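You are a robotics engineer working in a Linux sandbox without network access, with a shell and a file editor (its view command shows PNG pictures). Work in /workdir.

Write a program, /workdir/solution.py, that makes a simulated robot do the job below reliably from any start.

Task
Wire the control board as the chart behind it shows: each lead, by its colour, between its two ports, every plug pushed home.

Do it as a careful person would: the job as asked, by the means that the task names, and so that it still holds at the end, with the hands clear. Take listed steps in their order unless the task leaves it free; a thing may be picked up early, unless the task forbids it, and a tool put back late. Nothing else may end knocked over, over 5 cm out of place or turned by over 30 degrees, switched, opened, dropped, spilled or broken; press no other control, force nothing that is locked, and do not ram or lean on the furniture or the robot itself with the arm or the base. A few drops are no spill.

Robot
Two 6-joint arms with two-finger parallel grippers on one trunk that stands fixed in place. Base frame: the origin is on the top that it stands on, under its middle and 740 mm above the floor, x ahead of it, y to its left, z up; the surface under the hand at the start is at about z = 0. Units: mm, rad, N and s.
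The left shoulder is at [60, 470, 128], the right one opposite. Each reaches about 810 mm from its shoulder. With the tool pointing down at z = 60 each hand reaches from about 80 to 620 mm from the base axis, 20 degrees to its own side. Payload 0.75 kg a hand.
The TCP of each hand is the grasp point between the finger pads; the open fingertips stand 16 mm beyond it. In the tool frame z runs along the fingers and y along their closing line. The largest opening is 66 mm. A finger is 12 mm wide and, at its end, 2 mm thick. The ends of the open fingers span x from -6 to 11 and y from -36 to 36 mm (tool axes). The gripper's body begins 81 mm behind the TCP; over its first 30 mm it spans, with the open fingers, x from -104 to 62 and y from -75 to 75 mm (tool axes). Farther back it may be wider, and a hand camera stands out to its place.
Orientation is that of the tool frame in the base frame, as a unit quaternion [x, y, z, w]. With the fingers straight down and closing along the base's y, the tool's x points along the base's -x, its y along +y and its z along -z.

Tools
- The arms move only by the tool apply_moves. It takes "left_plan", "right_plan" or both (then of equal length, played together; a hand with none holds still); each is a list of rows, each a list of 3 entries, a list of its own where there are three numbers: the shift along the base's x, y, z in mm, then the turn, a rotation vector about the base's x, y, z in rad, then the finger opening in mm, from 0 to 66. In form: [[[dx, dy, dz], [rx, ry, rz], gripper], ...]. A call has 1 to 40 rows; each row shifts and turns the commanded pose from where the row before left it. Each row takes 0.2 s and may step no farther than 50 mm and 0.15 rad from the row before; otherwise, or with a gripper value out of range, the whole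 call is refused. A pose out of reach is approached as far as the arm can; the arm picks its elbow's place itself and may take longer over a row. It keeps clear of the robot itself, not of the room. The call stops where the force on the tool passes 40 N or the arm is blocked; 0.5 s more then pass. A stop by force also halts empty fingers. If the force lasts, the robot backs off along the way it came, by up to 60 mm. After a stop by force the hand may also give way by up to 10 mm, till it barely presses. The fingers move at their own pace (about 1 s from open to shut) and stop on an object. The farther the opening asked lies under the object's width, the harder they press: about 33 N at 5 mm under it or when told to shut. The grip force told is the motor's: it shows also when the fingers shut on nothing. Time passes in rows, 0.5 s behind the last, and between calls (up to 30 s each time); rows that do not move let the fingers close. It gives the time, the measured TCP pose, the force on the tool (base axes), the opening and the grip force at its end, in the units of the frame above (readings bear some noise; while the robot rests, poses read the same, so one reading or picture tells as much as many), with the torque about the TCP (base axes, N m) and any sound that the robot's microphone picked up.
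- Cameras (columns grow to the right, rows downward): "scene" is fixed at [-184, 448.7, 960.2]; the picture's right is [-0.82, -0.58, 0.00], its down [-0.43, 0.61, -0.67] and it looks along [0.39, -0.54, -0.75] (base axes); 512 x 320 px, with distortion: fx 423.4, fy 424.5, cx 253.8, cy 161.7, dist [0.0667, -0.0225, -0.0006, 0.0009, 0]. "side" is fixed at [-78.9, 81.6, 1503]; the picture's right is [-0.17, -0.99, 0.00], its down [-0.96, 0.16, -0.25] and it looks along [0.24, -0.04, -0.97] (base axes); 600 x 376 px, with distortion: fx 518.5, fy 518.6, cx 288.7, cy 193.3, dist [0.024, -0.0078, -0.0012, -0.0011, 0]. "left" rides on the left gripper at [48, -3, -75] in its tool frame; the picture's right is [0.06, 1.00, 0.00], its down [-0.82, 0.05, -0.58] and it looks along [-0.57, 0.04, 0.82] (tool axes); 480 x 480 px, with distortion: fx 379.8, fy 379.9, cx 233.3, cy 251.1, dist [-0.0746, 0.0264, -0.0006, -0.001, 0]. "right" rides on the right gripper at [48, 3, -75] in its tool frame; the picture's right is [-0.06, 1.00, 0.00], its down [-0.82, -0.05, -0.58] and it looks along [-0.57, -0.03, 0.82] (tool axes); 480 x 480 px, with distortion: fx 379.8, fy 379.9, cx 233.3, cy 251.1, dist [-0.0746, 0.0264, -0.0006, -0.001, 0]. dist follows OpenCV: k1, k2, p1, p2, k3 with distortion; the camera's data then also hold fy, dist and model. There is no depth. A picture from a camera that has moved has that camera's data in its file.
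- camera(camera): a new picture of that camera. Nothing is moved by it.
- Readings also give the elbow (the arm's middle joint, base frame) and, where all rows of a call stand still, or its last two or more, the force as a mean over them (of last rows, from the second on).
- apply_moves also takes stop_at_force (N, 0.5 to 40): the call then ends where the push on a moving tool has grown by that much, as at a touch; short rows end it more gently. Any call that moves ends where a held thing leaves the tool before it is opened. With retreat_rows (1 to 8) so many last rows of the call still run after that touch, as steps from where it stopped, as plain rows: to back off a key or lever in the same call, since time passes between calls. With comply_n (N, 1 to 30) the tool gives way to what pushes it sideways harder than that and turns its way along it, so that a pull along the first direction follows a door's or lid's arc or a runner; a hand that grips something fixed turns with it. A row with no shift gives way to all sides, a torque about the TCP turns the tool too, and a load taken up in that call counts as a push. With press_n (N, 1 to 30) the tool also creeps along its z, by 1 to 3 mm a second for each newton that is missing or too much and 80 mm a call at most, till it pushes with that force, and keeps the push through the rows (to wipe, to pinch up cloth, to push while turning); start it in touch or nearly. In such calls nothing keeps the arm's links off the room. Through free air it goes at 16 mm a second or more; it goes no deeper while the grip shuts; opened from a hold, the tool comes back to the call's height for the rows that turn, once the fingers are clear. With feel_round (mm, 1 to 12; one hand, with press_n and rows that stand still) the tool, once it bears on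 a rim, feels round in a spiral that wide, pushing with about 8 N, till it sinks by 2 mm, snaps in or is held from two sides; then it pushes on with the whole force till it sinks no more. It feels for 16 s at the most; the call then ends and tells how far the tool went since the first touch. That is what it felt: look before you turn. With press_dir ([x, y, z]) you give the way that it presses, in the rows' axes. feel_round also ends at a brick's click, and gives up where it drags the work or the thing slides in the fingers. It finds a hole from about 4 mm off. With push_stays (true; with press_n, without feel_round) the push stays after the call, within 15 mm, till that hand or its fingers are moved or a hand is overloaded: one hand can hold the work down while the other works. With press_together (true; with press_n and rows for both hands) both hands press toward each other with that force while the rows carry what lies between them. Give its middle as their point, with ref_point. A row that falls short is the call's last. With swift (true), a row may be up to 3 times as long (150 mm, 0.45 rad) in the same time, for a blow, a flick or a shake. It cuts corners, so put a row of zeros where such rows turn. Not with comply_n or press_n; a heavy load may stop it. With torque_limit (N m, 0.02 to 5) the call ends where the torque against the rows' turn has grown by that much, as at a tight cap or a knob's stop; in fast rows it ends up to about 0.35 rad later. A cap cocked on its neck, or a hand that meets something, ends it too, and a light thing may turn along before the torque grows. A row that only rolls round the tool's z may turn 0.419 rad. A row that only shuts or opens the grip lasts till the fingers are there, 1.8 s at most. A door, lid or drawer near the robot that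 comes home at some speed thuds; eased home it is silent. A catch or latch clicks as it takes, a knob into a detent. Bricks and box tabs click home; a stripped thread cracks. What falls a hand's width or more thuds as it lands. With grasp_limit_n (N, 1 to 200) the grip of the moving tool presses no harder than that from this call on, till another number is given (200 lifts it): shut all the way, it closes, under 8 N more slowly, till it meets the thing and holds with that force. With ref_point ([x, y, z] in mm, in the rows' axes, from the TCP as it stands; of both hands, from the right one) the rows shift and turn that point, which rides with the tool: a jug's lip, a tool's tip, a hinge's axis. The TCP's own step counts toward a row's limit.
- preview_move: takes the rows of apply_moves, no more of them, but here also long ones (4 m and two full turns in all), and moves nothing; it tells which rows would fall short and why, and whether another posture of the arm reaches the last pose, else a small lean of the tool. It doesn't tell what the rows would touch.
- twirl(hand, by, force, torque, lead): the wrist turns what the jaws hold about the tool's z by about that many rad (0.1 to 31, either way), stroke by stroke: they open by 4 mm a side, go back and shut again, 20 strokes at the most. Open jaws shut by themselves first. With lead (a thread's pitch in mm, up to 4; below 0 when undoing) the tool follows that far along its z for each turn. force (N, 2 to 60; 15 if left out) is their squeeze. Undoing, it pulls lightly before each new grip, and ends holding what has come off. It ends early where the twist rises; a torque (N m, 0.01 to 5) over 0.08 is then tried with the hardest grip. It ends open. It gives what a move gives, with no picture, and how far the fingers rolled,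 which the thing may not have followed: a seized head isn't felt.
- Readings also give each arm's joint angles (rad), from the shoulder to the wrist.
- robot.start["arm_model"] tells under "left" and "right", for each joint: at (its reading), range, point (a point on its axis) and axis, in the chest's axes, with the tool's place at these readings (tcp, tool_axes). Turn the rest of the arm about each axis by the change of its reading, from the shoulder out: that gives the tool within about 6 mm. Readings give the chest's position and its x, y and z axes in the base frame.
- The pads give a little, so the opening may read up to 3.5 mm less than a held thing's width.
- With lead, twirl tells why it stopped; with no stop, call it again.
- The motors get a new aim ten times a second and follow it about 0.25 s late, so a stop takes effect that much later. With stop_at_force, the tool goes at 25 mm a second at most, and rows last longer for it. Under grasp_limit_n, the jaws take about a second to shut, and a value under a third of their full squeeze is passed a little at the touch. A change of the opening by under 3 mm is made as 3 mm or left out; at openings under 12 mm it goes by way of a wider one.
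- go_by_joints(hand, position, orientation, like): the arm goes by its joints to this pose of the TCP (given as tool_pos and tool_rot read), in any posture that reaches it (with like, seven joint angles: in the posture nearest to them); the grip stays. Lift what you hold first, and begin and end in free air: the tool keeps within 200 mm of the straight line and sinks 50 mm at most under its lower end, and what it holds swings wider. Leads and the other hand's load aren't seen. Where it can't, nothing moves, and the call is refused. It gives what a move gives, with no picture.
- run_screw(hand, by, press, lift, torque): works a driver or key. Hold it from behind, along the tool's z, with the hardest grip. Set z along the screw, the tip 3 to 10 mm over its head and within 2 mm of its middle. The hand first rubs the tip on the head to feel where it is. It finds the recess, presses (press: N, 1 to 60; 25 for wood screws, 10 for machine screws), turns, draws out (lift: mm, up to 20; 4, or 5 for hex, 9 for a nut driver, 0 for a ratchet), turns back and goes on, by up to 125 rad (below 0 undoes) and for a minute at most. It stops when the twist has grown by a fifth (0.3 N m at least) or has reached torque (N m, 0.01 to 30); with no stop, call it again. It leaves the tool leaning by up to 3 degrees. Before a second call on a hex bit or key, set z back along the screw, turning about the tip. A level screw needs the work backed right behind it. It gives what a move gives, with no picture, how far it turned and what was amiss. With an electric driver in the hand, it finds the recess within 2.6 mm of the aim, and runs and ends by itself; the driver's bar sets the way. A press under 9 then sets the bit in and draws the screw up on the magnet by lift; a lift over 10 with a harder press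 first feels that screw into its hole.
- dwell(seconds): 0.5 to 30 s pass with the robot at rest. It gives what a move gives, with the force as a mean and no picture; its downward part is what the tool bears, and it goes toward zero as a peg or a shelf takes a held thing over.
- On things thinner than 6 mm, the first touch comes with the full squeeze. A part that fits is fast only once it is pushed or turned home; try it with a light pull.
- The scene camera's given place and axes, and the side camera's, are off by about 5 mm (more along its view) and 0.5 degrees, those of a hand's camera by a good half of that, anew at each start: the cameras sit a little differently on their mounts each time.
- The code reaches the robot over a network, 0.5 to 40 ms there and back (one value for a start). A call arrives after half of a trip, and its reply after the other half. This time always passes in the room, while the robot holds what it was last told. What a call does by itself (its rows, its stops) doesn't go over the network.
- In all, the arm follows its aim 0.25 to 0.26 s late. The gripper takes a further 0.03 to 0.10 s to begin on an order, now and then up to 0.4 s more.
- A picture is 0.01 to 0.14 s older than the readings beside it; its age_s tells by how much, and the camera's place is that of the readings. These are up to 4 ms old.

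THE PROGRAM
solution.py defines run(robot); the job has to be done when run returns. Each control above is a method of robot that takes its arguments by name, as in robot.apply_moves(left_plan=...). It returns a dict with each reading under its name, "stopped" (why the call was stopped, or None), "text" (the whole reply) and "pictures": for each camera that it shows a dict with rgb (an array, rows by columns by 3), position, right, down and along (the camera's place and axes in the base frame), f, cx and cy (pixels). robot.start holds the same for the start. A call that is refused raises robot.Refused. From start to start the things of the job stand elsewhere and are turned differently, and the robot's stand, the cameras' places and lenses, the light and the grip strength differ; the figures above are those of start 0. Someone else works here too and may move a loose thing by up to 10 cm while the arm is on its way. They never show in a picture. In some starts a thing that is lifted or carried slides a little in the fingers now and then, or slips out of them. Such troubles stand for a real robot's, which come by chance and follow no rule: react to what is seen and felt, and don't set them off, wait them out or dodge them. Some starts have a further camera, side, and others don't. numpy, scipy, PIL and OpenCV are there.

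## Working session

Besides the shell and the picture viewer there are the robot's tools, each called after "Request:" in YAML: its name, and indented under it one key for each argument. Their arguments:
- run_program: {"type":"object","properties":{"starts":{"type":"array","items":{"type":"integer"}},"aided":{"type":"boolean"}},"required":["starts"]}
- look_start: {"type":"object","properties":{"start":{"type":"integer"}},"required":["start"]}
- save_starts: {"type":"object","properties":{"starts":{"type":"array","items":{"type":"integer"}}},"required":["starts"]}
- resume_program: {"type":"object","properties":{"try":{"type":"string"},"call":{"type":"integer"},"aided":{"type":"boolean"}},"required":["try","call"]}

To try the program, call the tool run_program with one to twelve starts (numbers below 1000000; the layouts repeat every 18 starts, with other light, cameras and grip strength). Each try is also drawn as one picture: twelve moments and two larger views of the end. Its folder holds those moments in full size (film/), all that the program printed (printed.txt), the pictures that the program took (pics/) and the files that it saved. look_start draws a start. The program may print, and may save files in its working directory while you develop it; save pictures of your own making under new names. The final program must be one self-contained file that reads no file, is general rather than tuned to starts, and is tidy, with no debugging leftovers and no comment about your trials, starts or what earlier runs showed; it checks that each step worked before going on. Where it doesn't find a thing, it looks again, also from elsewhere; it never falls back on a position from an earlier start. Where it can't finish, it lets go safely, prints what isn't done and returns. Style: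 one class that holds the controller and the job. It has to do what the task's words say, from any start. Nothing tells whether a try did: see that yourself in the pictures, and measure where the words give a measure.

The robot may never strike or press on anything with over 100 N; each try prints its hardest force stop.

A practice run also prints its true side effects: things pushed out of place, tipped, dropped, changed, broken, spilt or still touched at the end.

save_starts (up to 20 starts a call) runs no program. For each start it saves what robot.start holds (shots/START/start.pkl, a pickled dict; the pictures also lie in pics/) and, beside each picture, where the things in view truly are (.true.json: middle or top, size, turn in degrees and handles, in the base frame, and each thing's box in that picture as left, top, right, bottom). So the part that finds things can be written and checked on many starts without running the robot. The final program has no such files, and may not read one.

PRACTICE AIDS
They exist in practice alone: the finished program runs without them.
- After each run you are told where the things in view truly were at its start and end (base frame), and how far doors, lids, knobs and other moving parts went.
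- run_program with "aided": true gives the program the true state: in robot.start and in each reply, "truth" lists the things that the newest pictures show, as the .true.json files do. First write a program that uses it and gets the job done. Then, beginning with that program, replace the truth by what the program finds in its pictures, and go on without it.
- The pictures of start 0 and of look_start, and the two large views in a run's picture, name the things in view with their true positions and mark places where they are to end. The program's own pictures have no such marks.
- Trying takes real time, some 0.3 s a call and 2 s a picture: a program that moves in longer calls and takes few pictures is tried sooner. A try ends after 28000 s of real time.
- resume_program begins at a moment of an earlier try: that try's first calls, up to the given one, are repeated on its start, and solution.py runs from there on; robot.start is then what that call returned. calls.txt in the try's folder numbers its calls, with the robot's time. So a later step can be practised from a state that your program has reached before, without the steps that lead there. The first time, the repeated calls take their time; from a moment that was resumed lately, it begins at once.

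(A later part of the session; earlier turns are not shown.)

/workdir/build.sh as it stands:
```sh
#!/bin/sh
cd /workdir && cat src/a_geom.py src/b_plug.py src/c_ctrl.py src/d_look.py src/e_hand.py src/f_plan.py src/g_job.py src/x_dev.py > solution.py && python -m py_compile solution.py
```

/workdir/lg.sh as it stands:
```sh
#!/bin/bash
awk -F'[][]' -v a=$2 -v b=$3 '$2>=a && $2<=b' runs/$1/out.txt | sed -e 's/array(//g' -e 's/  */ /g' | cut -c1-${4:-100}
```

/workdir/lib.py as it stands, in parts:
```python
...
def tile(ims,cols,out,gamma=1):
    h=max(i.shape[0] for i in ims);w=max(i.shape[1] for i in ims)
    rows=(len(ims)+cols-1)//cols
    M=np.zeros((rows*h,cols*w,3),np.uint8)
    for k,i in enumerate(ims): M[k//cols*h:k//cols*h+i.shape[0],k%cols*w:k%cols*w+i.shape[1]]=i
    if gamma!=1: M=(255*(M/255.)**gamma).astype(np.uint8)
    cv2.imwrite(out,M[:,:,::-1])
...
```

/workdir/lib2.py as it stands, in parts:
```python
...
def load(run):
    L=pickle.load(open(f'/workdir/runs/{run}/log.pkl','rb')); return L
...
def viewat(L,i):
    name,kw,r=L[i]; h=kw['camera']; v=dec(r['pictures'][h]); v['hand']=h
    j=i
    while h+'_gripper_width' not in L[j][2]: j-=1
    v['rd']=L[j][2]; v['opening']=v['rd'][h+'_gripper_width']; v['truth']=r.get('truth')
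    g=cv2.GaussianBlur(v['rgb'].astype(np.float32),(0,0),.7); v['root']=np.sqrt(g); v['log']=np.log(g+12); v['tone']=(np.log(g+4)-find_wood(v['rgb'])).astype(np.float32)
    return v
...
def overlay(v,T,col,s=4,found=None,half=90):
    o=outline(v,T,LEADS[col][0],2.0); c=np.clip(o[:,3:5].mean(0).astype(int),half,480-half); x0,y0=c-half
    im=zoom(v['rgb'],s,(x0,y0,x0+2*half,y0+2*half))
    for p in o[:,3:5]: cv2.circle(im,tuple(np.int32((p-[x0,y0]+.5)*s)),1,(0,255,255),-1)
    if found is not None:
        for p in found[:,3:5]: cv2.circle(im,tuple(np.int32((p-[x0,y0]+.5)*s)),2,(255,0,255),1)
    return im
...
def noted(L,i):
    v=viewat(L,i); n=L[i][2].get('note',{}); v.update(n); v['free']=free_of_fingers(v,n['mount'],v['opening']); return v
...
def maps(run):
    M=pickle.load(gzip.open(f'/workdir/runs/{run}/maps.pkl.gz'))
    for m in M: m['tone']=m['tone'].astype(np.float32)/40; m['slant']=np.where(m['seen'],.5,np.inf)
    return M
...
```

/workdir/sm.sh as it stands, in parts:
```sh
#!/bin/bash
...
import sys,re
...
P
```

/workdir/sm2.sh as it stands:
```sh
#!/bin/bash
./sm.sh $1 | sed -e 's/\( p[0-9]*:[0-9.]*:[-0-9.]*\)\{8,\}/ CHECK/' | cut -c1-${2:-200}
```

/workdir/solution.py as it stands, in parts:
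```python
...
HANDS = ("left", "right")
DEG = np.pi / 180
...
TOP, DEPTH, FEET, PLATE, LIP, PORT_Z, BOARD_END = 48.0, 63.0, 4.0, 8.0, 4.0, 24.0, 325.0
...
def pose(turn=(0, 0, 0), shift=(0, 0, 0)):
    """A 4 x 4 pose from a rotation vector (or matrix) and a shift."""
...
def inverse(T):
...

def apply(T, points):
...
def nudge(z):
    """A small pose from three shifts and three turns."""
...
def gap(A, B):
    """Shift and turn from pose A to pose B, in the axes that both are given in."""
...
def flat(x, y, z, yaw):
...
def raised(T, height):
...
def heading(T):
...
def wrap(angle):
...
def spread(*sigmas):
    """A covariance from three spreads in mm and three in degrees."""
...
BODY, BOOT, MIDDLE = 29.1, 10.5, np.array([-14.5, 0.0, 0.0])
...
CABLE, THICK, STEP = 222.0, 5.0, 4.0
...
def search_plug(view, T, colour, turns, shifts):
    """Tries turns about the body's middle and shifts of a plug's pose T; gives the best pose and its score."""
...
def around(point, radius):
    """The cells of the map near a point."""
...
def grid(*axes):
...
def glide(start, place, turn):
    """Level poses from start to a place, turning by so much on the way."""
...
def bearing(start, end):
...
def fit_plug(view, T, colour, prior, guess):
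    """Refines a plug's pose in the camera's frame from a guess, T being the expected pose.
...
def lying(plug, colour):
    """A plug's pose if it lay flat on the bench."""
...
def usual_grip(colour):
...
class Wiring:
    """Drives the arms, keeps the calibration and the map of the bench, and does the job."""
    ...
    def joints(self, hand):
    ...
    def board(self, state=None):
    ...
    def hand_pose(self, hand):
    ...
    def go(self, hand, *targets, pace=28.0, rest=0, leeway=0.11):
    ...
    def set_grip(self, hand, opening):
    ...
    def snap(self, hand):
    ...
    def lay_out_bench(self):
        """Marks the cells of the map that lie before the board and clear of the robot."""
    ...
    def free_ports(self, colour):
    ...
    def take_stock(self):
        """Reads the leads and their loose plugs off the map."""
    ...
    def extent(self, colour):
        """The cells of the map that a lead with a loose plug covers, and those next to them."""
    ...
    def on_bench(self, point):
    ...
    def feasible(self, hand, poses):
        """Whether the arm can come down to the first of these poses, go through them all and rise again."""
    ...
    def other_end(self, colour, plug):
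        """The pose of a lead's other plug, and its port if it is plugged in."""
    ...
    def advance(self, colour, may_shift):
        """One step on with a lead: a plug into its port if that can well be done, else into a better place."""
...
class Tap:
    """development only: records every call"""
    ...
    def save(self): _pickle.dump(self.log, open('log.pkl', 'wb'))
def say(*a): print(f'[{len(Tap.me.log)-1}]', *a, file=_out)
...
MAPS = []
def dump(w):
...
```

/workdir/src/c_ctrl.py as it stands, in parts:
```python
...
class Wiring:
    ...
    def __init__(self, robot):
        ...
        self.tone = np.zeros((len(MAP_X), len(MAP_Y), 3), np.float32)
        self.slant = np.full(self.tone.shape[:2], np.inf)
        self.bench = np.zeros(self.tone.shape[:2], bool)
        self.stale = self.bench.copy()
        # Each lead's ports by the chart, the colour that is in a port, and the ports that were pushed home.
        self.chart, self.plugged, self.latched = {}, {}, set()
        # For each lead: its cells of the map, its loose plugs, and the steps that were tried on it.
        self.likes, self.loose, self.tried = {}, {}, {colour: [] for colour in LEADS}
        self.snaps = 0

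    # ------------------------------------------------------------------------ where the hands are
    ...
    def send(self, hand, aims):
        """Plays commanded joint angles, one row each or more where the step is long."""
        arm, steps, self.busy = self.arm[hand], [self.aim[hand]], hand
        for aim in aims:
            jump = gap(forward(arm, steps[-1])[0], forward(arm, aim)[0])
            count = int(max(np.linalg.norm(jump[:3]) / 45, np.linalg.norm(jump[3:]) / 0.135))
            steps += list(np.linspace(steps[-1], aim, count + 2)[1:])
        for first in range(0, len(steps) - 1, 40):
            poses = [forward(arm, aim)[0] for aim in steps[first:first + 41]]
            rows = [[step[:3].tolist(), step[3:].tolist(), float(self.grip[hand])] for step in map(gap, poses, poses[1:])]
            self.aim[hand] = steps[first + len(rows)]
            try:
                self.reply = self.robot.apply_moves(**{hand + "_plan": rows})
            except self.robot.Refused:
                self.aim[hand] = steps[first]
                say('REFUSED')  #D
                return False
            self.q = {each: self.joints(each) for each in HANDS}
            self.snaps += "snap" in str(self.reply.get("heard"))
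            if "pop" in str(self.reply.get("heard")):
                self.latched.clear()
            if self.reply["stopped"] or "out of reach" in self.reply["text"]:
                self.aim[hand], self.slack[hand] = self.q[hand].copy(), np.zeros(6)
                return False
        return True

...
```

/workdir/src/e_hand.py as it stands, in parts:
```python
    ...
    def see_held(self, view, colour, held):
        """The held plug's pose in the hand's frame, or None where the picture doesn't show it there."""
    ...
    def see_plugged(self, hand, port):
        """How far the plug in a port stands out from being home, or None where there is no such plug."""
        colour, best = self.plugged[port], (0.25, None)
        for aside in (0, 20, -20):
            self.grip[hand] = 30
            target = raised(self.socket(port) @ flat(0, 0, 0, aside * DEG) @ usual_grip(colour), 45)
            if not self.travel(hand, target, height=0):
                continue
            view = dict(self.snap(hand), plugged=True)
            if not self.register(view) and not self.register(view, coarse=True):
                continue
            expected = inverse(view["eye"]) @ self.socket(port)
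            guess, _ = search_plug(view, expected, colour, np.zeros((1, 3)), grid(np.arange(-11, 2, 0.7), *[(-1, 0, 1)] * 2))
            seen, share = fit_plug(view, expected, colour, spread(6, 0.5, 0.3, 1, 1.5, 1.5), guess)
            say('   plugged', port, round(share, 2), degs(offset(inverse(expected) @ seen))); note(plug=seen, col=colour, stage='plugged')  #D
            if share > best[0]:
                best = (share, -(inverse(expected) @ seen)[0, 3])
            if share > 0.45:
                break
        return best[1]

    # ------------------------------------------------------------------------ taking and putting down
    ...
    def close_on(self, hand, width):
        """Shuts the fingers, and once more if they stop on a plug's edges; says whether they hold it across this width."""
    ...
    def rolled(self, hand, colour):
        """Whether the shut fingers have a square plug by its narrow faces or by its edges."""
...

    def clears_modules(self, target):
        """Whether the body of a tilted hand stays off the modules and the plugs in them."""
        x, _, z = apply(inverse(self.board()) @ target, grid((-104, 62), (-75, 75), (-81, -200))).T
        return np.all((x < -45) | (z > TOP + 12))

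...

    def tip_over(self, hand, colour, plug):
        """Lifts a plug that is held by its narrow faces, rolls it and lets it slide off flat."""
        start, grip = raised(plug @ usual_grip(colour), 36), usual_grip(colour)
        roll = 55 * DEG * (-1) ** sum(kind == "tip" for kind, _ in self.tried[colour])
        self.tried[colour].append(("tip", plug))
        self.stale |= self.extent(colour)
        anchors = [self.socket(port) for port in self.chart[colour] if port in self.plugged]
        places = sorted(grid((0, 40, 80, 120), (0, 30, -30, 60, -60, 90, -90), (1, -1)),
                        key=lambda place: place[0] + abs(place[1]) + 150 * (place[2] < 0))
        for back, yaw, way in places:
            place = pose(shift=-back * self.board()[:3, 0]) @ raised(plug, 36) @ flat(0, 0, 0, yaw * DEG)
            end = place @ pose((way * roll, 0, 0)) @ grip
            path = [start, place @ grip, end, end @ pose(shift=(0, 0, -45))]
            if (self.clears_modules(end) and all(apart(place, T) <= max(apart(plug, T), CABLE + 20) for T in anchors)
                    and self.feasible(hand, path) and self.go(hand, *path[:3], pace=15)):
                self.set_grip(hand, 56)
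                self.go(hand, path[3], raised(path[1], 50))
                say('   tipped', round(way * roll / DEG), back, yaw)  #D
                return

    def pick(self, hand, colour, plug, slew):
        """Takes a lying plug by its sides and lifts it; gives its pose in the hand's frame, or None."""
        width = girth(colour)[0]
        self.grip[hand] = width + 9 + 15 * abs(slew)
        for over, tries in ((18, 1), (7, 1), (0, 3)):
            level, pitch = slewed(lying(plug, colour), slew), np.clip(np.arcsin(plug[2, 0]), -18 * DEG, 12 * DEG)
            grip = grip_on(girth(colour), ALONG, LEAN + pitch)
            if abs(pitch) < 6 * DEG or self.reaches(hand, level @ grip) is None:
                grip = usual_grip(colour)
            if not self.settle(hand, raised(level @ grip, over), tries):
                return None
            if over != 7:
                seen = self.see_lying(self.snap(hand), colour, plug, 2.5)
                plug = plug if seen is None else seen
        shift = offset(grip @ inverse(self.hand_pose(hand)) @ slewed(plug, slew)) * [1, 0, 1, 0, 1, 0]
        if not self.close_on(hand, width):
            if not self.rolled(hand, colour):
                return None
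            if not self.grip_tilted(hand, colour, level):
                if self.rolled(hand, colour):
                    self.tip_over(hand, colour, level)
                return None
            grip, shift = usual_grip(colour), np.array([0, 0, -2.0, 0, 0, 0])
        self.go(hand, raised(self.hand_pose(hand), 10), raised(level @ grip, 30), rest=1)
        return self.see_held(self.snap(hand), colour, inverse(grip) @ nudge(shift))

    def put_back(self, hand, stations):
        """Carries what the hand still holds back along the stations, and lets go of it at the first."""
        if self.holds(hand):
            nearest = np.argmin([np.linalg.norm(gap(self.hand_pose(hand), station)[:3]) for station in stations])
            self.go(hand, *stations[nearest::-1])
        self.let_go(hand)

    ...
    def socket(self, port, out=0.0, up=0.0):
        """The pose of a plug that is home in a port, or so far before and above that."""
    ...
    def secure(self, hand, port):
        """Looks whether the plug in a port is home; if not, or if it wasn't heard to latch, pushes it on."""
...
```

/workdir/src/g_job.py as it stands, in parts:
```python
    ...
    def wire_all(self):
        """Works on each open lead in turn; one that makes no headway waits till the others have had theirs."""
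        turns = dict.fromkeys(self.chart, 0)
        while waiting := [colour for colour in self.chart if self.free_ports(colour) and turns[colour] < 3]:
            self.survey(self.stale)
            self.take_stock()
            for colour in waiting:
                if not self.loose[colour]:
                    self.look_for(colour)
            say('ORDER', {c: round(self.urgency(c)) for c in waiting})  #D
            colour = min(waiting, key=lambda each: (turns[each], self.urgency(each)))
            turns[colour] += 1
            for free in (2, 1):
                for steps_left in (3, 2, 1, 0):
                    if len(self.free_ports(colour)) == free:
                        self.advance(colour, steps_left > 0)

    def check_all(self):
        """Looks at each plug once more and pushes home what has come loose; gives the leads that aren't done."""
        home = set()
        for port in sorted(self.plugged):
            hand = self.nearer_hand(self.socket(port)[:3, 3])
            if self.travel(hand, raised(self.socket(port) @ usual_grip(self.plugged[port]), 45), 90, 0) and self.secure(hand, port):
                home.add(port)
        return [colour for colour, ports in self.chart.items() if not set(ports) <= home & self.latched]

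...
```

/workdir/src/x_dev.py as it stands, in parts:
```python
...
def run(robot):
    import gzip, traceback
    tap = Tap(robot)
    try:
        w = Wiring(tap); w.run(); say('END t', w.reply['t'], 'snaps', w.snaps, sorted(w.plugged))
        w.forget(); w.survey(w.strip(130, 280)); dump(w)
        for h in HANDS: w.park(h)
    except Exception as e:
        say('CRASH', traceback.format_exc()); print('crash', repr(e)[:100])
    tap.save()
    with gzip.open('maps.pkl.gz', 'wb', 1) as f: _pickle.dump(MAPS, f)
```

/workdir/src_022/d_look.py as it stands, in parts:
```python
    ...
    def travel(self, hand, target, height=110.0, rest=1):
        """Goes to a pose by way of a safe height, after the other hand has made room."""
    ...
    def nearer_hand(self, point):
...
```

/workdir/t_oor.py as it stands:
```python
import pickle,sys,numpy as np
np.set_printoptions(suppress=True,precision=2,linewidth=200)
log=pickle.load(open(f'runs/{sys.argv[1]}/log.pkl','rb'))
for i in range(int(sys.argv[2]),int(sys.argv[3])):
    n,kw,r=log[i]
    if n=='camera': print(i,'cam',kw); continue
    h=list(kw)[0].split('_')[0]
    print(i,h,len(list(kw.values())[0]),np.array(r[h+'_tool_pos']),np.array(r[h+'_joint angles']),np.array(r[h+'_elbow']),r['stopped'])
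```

```bash
cd /workdir && sed -i "s/say('CRASH', traceback.format_exc())/say('CRASH', repr(e), ' '.join(f'{f.name}:{f.lineno}' for f in traceback.extract_tb(e.__traceback__)))/" src/x_dev.py; grep -n "FORCE at" runs/023_start3[12]/out.txt | cut -c1-100; ./lg.sh 023_start32 800 988 90 | grep -E "plugged 5|plugged 3|plugged 4|!!|blocked|no route|push" | head -40; n=$(grep "FORCE at" runs/023_start31/out.txt | sed -e 's/^\[\([0-9]*\)\].*/\1/'); ./lg.sh 023_start31 $((n-14)) $((n+6)) 120; python t_oor.py 023_start31 $((n-3)) $((n+2)) | cut -c1-120
```

```text
runs/023_start31/out.txt:301:[670]       !! row 2 (right hand): FORCE at 47 N ; 
runs/023_start32/out.txt:541:[1286]       !! row 2 (right hand): FORCE at 42 N ; 
runs/023_start32/out.txt:578:[1364]       !! row 3 (left hand): FORCE at 40 N ; 
[801] plugged 4 1.0 [-0.1 0.3 0.2 0. 0.1 1.3]
[810] push 4 [ 8. -0.1 -0.4] [-10.4, 4.4, 2.6]
[811] push 8 [ 8.6 0.1 -0.2] [-16.5, 5.2, 1.9]
[812] push 12 [ 8.7 -0.8 -0.5] [-24.0, 8.5, 3.6]
[813] push 16 [ 8.4 -0.5 -0.6] [-25.0, 7.0, 4.0]
[814] push 20 [ 8.8 -0. -0.4] [-26.8, 6.6, 1.8]
[815] push 24 [ 9.1 -0.4 -0.1] [-30.5, 7.3, 1.9]
[816] push 28 [12. -0.4 0.8] [-27.8, 3.9, -0.5]
[830] push 4 [ 9. -0.9 0.9] [-7.7, 1.3, 4.6]
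[831] push 8 [ 8.9 -0.7 0.5] [-15.9, 6.3, 4.0]
[832] push 12 [ 9. -0.6 0.7] [-18.9, 6.9, 0.3]
[833] push 16 [ 9.1 -0.7 0.3] [-25.0, 7.0, 1.8]
[834] push 20 [ 9.3 -0.4 0.3] [-25.5, 3.0, 3.0]
[835] push 24 [10.4 -0.5 1.2] [-30.0, 4.8, 0.7]
[836] push 28 [12.3 -0.1 0.1] [-31.1, 6.5, 0.4]
[847] plugged 3 0.98 [ 0.1 -0.2 0.3 0.4 1.1 -0.1]
[853] push 4 [ 7.2 -0.3 0.6] [0.8, -9.0, -1.8]
[854] push 8 [ 6.9 -0.6 0.8] [-5.4, -4.3, -6.3]
[855] push 12 [ 7.5 -0.3 1. ] [-9.2, -2.5, -7.3]
[856] push 16 [ 7.5 -0.3 1. ] [-11.9, -3.9, -4.6]
[857] push 20 [ 7.6 -0.2 1.1] [-16.6, -5.1, -3.4]
[858] push 24 [ 7.5 -0.4 1.2] [-20.8, -4.8, -6.1]
[859] push 28 [ 7.8 -0.2 1.3] [-22.4, -7.0, -6.2]
[864] plugged 3 1.0 [ 0.2 -0.1 0.3 0.3 1.5 -0.2]
[867] plugged 4 1.0 [-0.1 0.3 0.2 -0.1 0.4 1.3]
[871] plugged 5 0.22 [-2.5 1. -0. 0.3 0. -4.2]
[873] plugged 5 0.22 [-2.9 1.1 0.1 0.3 0. -3. ]
[875] plugged 5 0.16 [-2.2 1.4 -0.1 -0. -0.7 -3.3]
[884] push 4 [ 8.9 0. -0.1] [-11.0, -6.7, 1.8]
[885] push 8 [ 9. 0.1 -0.4] [-18.3, -13.1, 4.1]
[886] push 12 [9.1 0.2 0.2] [-23.2, -12.0, 6.1]
[887] push 16 [ 9.2 0. -0.6] [-27.5, -13.2, 4.5]
[888] push 20 [ 9.5 0.8 -0.2] [-28.5, -10.9, 2.2]
[889] push 24 [12.4 0.9 1.1] [-31.7, -9.3, 1.2]
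[910] push 4 [10.4 -3.6 0.2] [-5.0, -2.1, 1.1]
[911] push 8 [10.8 -4.1 0.1] [-12.1, -5.4, -3.1]
[912] push 12 [11.1 -4.3 0.2] [-16.6, -5.0, -4.2]
[929] push 4 [11.3 0.1 0.2] [-12.3, -5.0, 5.1]
[930] push 8 [11.5 -0.1 -0.1] [-19.1, -7.9, 3.8]
[931] push 12 [11.2 -0.3 -0.2] [-21.5, -7.4, 3.0]
[656] LEAD green [[-138.1, -354.6, -71.8]), [-187.7, -66.5, 90.2])] t 1077.3
[656] WIRE 49 right 11 0 [-138.1 -354.6 -196.2 -110.7]
[658] lying 0.53 [-4.9 9.8 -1.8] [3.5 2. ]
[660] lying 0.8 [-10. 9.5 -0.9] [ 9.2 -1.3]
[664] lying 0.76 [-7.1 5.4 -3.9] [-0.5 -1. ]
[665] gripped 11.8
[670] !! row 2 (right hand): FORCE at 47 N ; 
[670] blocked [-2.6 -0.6 0.4] [-7.8, -2.4, 9.7]
[671] gripped 11.8
667 right 7 [ 266.3 -390.2   47.8] [ 0.73 -0.42  0.    2.73 -0.69  0.65  2.58] [   9. -515.  426.] None
668 right 4 [ 274.2 -394.3   23.2] [ 0.67 -0.31  0.    2.77 -0.85  0.51  2.71] [  33.2 -491.   432.2] None
669 right 2 [ 274.6 -394.2   23.2] [ 0.67 -0.3   0.    2.76 -0.85  0.51  2.71] [  34.2 -489.9  432.1] None
670 right 2 [ 274.5 -394.    23.2] [ 0.68 -0.3   0.    2.76 -0.85  0.52  2.71] [  35.  -489.9  431.9] stopped in row 2 (
671 right 1 [ 274.6 -394.1   23.3] [ 0.67 -0.3   0.    2.76 -0.84  0.52  2.71] [  35.  -489.9  431.9] None
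```

```bash
cd /workdir && for s in 31 33; do ./sm2.sh 023_start$s 170 | grep -A1 -E "g11\.[89]|g12|g10\.|g1[67]" | cut -c1-140; done; python - <<'E'
from lib2 import *
L=load('023_start32'); ims=[]
for i in (867,871,873,875):
    v=noted(L,i); im=overlay(v,v['plug'],v['col'],2,None,110); cv2.putText(im,str(i),(3,14),0,.5,(255,255,0)); ims.append(im)
tile(ims,4,'v/a.png')
E
```

```text
[175] green -136 -392 -72 -175 -99 90 t 310 | WIRE 50 right 11 0 g11.8 g11.8 g15.1
[204] green -136 -382 -72 -176 -97 90 t 351 | WIRE 113 right 10 0 <not takeable True>
--
[640] green -137 -382 -78 -183 -89 90 t 1038 | SHIFT 24 right 16 233 g11.8
[656] green -138 -355 -72 -188 -66 90 t 1077 | WIRE 49 right 11 0 g11.8 <!! row 2 (right hand): FORCE at 47 N ;> <blocked [-2.6 -0.6 0.4] [-
[687] green -136 -350 -72 -192 -62 96 t 1122 | WIRE 114 right 10 0 g11.8 g0.0 g11.8 <tipped 55 0.0 0.0>
[716] green -123 -348 -78 -198 -64 102 t 1172 | WIRE 49 right 11 0 g14.8 P P S p11:1.0:0.3
[723] green -158 -394 -60 -217 -113 90 t 1136 | SHIFT 24 right 16 235 g11.9
[741] green -128 -366 -54 -223 -96 90 t 1172 | WIRE 51 right 11 0 <not takeable True>
--
[755] green -128 -367 -54 -226 -98 96 t 1211 | SHIFT 22 right 16 231 g11.8
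[773] green -112 -341 -48 -232 -81 96 t 1248 | WIRE 51 right 11 0 g11.8 g11.9 <tipped 55 0.0 30.0>
[794] green -98 -357 -36 -253 -135 102 t 1282 | WIRE 54 right 11 0 g14.8 P p11:1.0:-5.9 p11:0.15:-4.9 p11:0.97:-4.6 S p11:0.14:0.1 p11:0.94:
```

View /workdir/v/a.png

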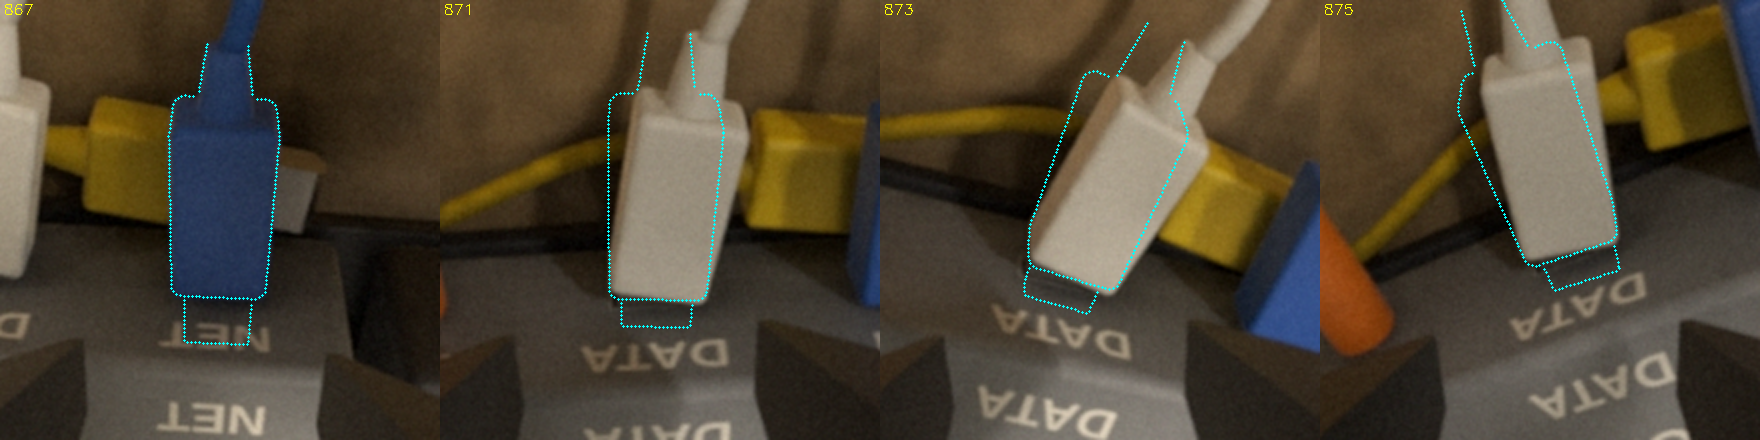

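```bash
cd /workdir && python - <<'E'
from lib2 import *
import glob,os
best=[]
for run in sorted(glob.glob('runs/018_*')+glob.glob('runs/02[0-3]_*')):
    try: L=pickle.load(open(run+'/log.pkl','rb'))
    except Exception: continue
    for c in ('yellow','blue'):
        m=(0,0)
        for i,(n,k,r) in enumerate(L):
            P=[np.array(t['centre']) for t in r.get('truth') or [] if t['name']==c+' plug']
            if len(P)==2: m=max(m,(round(np.linalg.norm(P[0]-P[1]),1),i))
        best.append((m,run[5:],c))
print(sorted(best)[-8:])
L=load('020_start29'); print([t for t in L[0][2]['truth'] if t['name'] in('yellow lead','yellow plug')][:2])
for run,a in (('020_start29',723),('023_start32',1220)):
    L=load(run); print(run,[(i,L[i][0],L[i][2].get('t')) for i in range(a-3,a+1)])
E
```

```text
[((np.float64(266.3), 564), '018_start18', 'blue'), ((np.float64(266.3), 575), '023_start32', 'yellow'), ((np.float64(266.6), 571), '018_start24', 'blue'), ((np.float64(266.8), 203), '020_start29', 'blue'), ((np.float64(267.6), 478), '023_start33', 'blue'), ((np.float64(268.9), 453), '023_start33', 'yellow'), ((np.float64(269.0), 109), '020_start26', 'blue'), ((np.float64(269.5), 461), '020_start41', 'yellow')]
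[{'name': 'yellow lead', 'centre': [227.0, -98.0, 3.0], 'corners': [[214.0, -206.0, 7.0], [214.0, -206.0, 7.0], [239.0, 10.0, 7.0], [239.0, 10.0, 7.0]], 'top_z': 7.0}, {'name': 'yellow plug', 'centre': [242.0, 34.0, 7.0], 'size': [16.0, 13.0, 51.0], 'yaw': -7.0, 'tilt': 90, 'foot_top_z': [0.0, 13.0]}]
020_start29 [(720, 'apply_moves', 1182.5), (721, 'camera', None), (722, 'apply_moves', 1187.5), (723, 'camera', None)]
023_start32 [(1217, 'apply_moves', 1906.6), (1218, 'camera', None), (1219, 'apply_moves', 1909.5), (1220, 'camera', None)]
```

```bash
cd /workdir && python - <<'E'
def sub(f,a,b):
    s=open('src/'+f).read(); assert s.count(a)==1,(f,a,s.count(a)); open('src/'+f,'w').write(s.replace(a,b))
s=open('src/e_hand.py').read()
a=s.index('    def clears_modules('); b=s.index('    def pick(')
s=s[:a]+'''    def tip_over(self, hand, colour, plug):
        """Lifts a loose lead's plug that is held by its narrow faces, rolls it and lets it slide off flat."""
        grip, start = usual_grip(colour), raised(plug, 36)
        roll = 55 * DEG * (-1) ** sum(kind == "rolled" for kind, _ in self.tried[colour])
        places = grid((0, 40, 80, 120), (0, 30, -30, 60, -60, 90, -90), (1, -1))
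        for back, yaw, way in sorted(places, key=lambda place: place[0] + abs(place[1]) + 100 * (place[2] < 0)):
            place = pose(shift=-back * self.board()[:3, 0]) @ start @ flat(0, 0, 0, yaw * DEG)
            end = place @ pose((way * roll, 0, 0)) @ grip
            path = [start @ grip, place @ grip, end, end @ pose(shift=(0, 0, -45))]
            x, _, z = apply(inverse(self.board()) @ end, grid((-104, 62), (-75, 75), (-81, -200))).T
            if np.all((x < -45) | (z > TOP + 12)) and self.feasible(hand, path) and self.go(hand, *path[:3], pace=15):
                self.set_grip(hand, 56)
                self.go(hand, path[3], raised(path[1], 50))
                say('   tipped', round(way * roll / DEG), back, yaw)  #D
                return

    def stretch(self, hand, colour, plug, port):
        """Draws the cable from a port straight by the held plug and lays that down, so that it can untwist."""
        grip, root = usual_grip(colour), self.socket(port) @ flat(-BODY - BOOT, 0, 0, np.pi)
        now = wrap(bearing(root[:3, 3], plug[:3, 3]) - heading(root))
        for swing in sorted(np.arange(-70, 71, 10) * DEG, key=lambda swing: abs(swing - 0.6 * now)):
            slack, taut = (root @ flat(0, 0, 8, swing) @ pose(shift=(CABLE + BOOT + BODY + more, 0, 0)) for more in (-22, 4))
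            stations = [flat(*plug[:2, 3], slack[2, 3], heading(plug))]
            stations += glide(stations[0], slack[:3, 3], wrap(heading(slack) - heading(plug)))
            path = [T @ grip for T in [*stations, taut, raised(lying(taut @ pose(shift=(-7, 0, 0)), colour), 8)]]
            if self.on_bench(taut[:3, 3]) and self.feasible(hand, path):
                ok = self.go(hand, *path[:-2], pace=18) and self.go(hand, path[-2], pace=5, rest=2)
                say('   tipped stretch', round(swing / DEG), ok, gap(path[-2], self.hand_pose(hand))[:3], self.reply[hand + '_force'])  #D
                if ok:
                    self.go(hand, path[-1], pace=10)
                return

'''+s[b:]
a=s.index('        if not self.close_on(hand, width):\n            if not self.rolled'); b=s.index('    def put_back(')
s=s[:a]+'''        if not self.close_on(hand, width):
            if self.rolled(hand, colour):
                self.tried[colour].append(("rolled", level))
                self.stale |= self.extent(colour)
                taken = self.other_end(colour, plug)[1]
                self.tip_over(hand, colour, level) if taken is None else self.stretch(hand, colour, level, taken)
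                self.stale |= around(self.hand_pose(hand)[:3, 3], 80)
            return None
        self.go(hand, raised(self.hand_pose(hand), 30), rest=1)
        return self.see_held(self.snap(hand), colour, inverse(grip) @ nudge(shift))

'''+s[b:]
open('src/e_hand.py','w').write(s)
sub('e_hand.py','''            seen, share = fit_plug(view, expected, colour, spread(6, 0.5, 0.3, 1, 1.5, 1.5), guess)
''','''            seen, share = fit_plug(view, expected, colour, spread(6, 0.5, 0.3, 1, 1.5, 1.5), guess)
            if share < 0.3:
                guess, _ = search_plug(view, expected, colour, grid([0], (-8, 0, 8), (-12, -6, 0, 6, 12)) * DEG,
                                       grid(np.arange(-9, 0), np.arange(-4, 4.1), [0]))
                skewed, more = fit_plug(view, guess, colour, spread(2, 1, 1, 6, 3, 3), guess)
                if more > 0.6:
                    seen, share = skewed, more
''')
E
cat > src/e13.py <<'E'


def run(robot):
    import gzip, traceback
    name, idx, colour = {1187: ('020_start29', 723, 'white'), 1909: ('023_start32', 1220, 'yellow')}[int(robot.start['t'] - 0.3)]
    L = _pickle.load(open(f'/workdir/runs/{name}/log.pkl', 'rb')); m = [m for m in _pickle.load(gzip.open(f'/workdir/runs/{name}/maps.pkl.gz')) if m['i'] == idx][0]
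    tap = Tap(robot); now = tap.start; tap.start = L[0][2]; t0 = now['t']
    try:
        w = Wiring(tap); w.reply = now; w.state = m['state']; w.located = True; w.doubt *= 0.02
        for h in HANDS:
            n = [r['note'] for c, k, r in L[:idx + 1] if c == 'camera' and k['camera'] == h][-1]
            w.mount[h] = n['mount']; w.q[h] = w.joints(h); w.aim[h] = n['aim'] if h == L[idx][1]['camera'] else w.q[h].copy(); w.grip[h] = round(now[h + '_gripper_width'])
        w.chart = dict(red=[0, 1], blue=[2, 4], white=[3, 5], orange=[6, 8], yellow=[7, 9], green=[10, 11]); w.plugged = dict(m['plugged']); w.latched = set(w.plugged)
        w.lay_out_bench(); w.tone = (m['tone'] / np.float32(40)).astype(np.float32); w.slant = np.where(m['seen'], 0.5, np.inf); w.take_stock()
        for k in range(6):
            if w.free_ports(colour) and w.reply['t'] < t0 + 250: w.advance(colour, True)
        say('END')
    except Exception as e:
        say('CRASH', repr(e), ' '.join(f'{f.name}:{f.lineno}' for f in traceback.extract_tb(e.__traceback__)))
    tap.save()
    with gzip.open('maps.pkl.gz', 'wb', 1) as f: _pickle.dump(MAPS, f)
E
./build.sh && cat src/e13.py >> solution.py && python -m py_compile solution.py; ls runs/020_start29; sed -n 718,726p runs/020_start29/calls.txt | cut -c1-100
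```

```text
calls.txt
film
film.png
log.pkl
maps.pkl.gz
out.txt
pics
printed.txt
solution.py
718 1175.9 s apply_moves
719 1177.0 s apply_moves
720 1182.5 s apply_moves
721 1182.5 s camera
722 1187.5 s apply_moves
723 1187.5 s camera
724 1192.1 s apply_moves
725 1192.1 s camera
726 1194.7 s apply_moves
```

Request:
resume_program:
  try: "020_start29"
  call: 722
  aided: true

```text
start 29: the program ran to its end; ended at 1262 s after 52 calls; force stops 0; side effects: none; picture: runs/024_start29/film.png
truly, at the start (base frame, mm): red lead middle [309.0, 215.0, 3.0]; red plug middle [338.0, 342.0, 6.0], turned -13.0 degrees; red plug middle [281.0, 87.0, 6.0], turned 167.0 degrees; blue lead middle [185.0, 112.0, 3.0]; blue plug middle [178.0, 244.0, 7.0], turned 3.0 degrees; blue plug middle [192.0, -21.0, 7.0], turned -177.0 degrees; white lead middle [371.0, 195.0, 3.0]; white plug middle [374.0, 325.0, 6.0], turned -1.0 degrees; white plug middle [368.0, 64.0, 6.0], turned 179.0 degrees; orange lead middle [351.0, -194.0, 3.0]; orange plug middle [336.0, -64.0, 6.0], turned 7.0 degrees; orange plug middle [367.0, -324.0, 6.0], turned -173.0 degrees; yellow lead middle [227.0, -98.0, 3.0]; yellow plug middle [242.0, 34.0, 7.0], turned -7.0 degrees; yellow plug middle [211.0, -230.0, 7.0], turned 173.0 degrees; green lead middle [245.0, -179.0, 3.0]
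truly, at the end (base frame, mm): red lead middle [335.0, 243.0, 16.0]; red plug middle [403.0, 291.0, 24.0], turned -87.0 degrees; red plug middle [405.0, 232.0, 23.0], turned -89.0 degrees; blue lead middle [338.0, 125.0, 17.0]; blue plug middle [407.0, 191.0, 24.0], turned -90.0 degrees; blue plug middle [407.0, 73.0, 24.0], turned -90.0 degrees; white lead middle [337.0, 94.0, 25.0]; white plug middle [405.0, 32.0, 24.0], turned -93.0 degrees; white plug middle [406.0, 132.0, 24.0], turned 90.0 degrees; orange lead middle [343.0, -78.0, 13.0]; orange plug middle [406.0, -11.0, 24.0], turned -89.0 degrees; orange plug middle [406.0, -112.0, 24.0], turned -90.0 degrees; yellow lead middle [339.0, -117.0, 12.0]; yellow plug middle [407.0, -53.0, 24.0], turned -91.0 degrees; yellow plug middle [407.0, -171.0, 24.0], turned -91.0 degrees; green lead middle [331.0, -240.0, 17.0]
```

```bash
cd /workdir; ./lg.sh 024_start29 0 60 130 | grep -v -E "crept|push"; python - <<'E'
from lib2 import *
L=load('024_start29'); ims=[]
for i,(n,k,r) in enumerate(L):
    if n=='camera' and r.get('note',{}).get('stage') in('lying','held','plugged'):
        v=viewat(L,i); im=cv2.resize(v['rgb'],(320,320),interpolation=cv2.INTER_AREA); cv2.putText(im,str(i),(3,14),0,.5,(255,255,0)); ims.append(im)
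tile(ims[:10],5,'v/a.png')
E
```

```text
[2] LEAD white [[-145.5, 185.5, 85.1])] t 1193.8
[2] WIRE 53 left 3 0 [-145.5 185.5 0. 21. ]
[4] lying 0.69 [ 5. 1.3 -1.5] [-6.3 -2.4]
[6] lying 0.65 [ 3.7 4.7 -4. ] [-0.6 -0.9]
[11] lying 0.52 [ 3.1 2.7 -2.6] [-0.1 0.5]
[12] gripped 10.8
[14] tipped stretch -70 True [ 0.2 -0.3 0.8] [4.9, -6.0, -1.5]
[23] LEAD white [[-163.4, 216.8, 103.1])] t 1228.4
[23] WIRE 58 left 3 0 [-163.4 216.8 0. 21. ]
[25] lying 0.95 [1.4 1.4 0.5] [-5.9 0.3]
[27] lying 0.84 [1.1 1.4 0.2] [-1.5 -0.2]
[30] lying 0.91 [ 0.9 2. -0.2] [-1. -0.2]
[31] gripped 14.8
[33] held 0.58 [ 0.8 0. -0.2 0. 0.6 0.1]
[36] held 1.0 [-1.1 0. 1. 0.4 -2.7 0.3]
[39] marks 6
[47] !! heard: snap
[52] plugged 3 1.0 [0.1 0.2 0.2 0.1 1. 0. ]
[52] END
```

```bash
cd /workdir && python - <<'E'
def sub(f,a,b):
    s=open('src/'+f).read(); assert s.count(a)==1,(f,a,s.count(a)); open('src/'+f,'w').write(s.replace(a,b))
sub('c_ctrl.py','''            if "pop" in str(self.reply.get("heard")):
                self.latched.clear()
''','''            self.popped |= "pop" in str(self.reply.get("heard"))
''')
sub('c_ctrl.py','''        self.snaps = 0
''','''        # How often a plug was heard to snap home, and whether one was heard to pop out and is still to be found.
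        self.snaps, self.popped = 0, False
''')
sub('g_job.py','''                        self.advance(colour, steps_left > 0)
''','''                        self.advance(colour, steps_left > 0)
                    if self.popped:
                        self.check_all()
''')
sub('g_job.py','''        home = set()
        for port in sorted(self.plugged):
            hand = self.nearer_hand(self.socket(port)[:3, 3])
            if self.travel(hand, raised(self.socket(port) @ usual_grip(self.plugged[port]), 45), 90, 0) and self.secure(hand, port):
                home.add(port)
''','''        home, popped, before = set(), self.popped, (self.snaps, len(self.plugged))
        self.popped = False
        for port in sorted(self.plugged):
            hand = self.nearer_hand(self.socket(port)[:3, 3])
            if self.travel(hand, raised(self.socket(port) @ usual_grip(self.plugged[port]), 45), 90, 0) and self.secure(hand, port):
                home.add(port)
        if self.popped or (popped and before == (self.snaps, len(self.plugged))):
            self.latched.clear()
''')
sub('x_dev.py','> 2300','> 2000')
E
./build.sh
```

```text
(no output)
```

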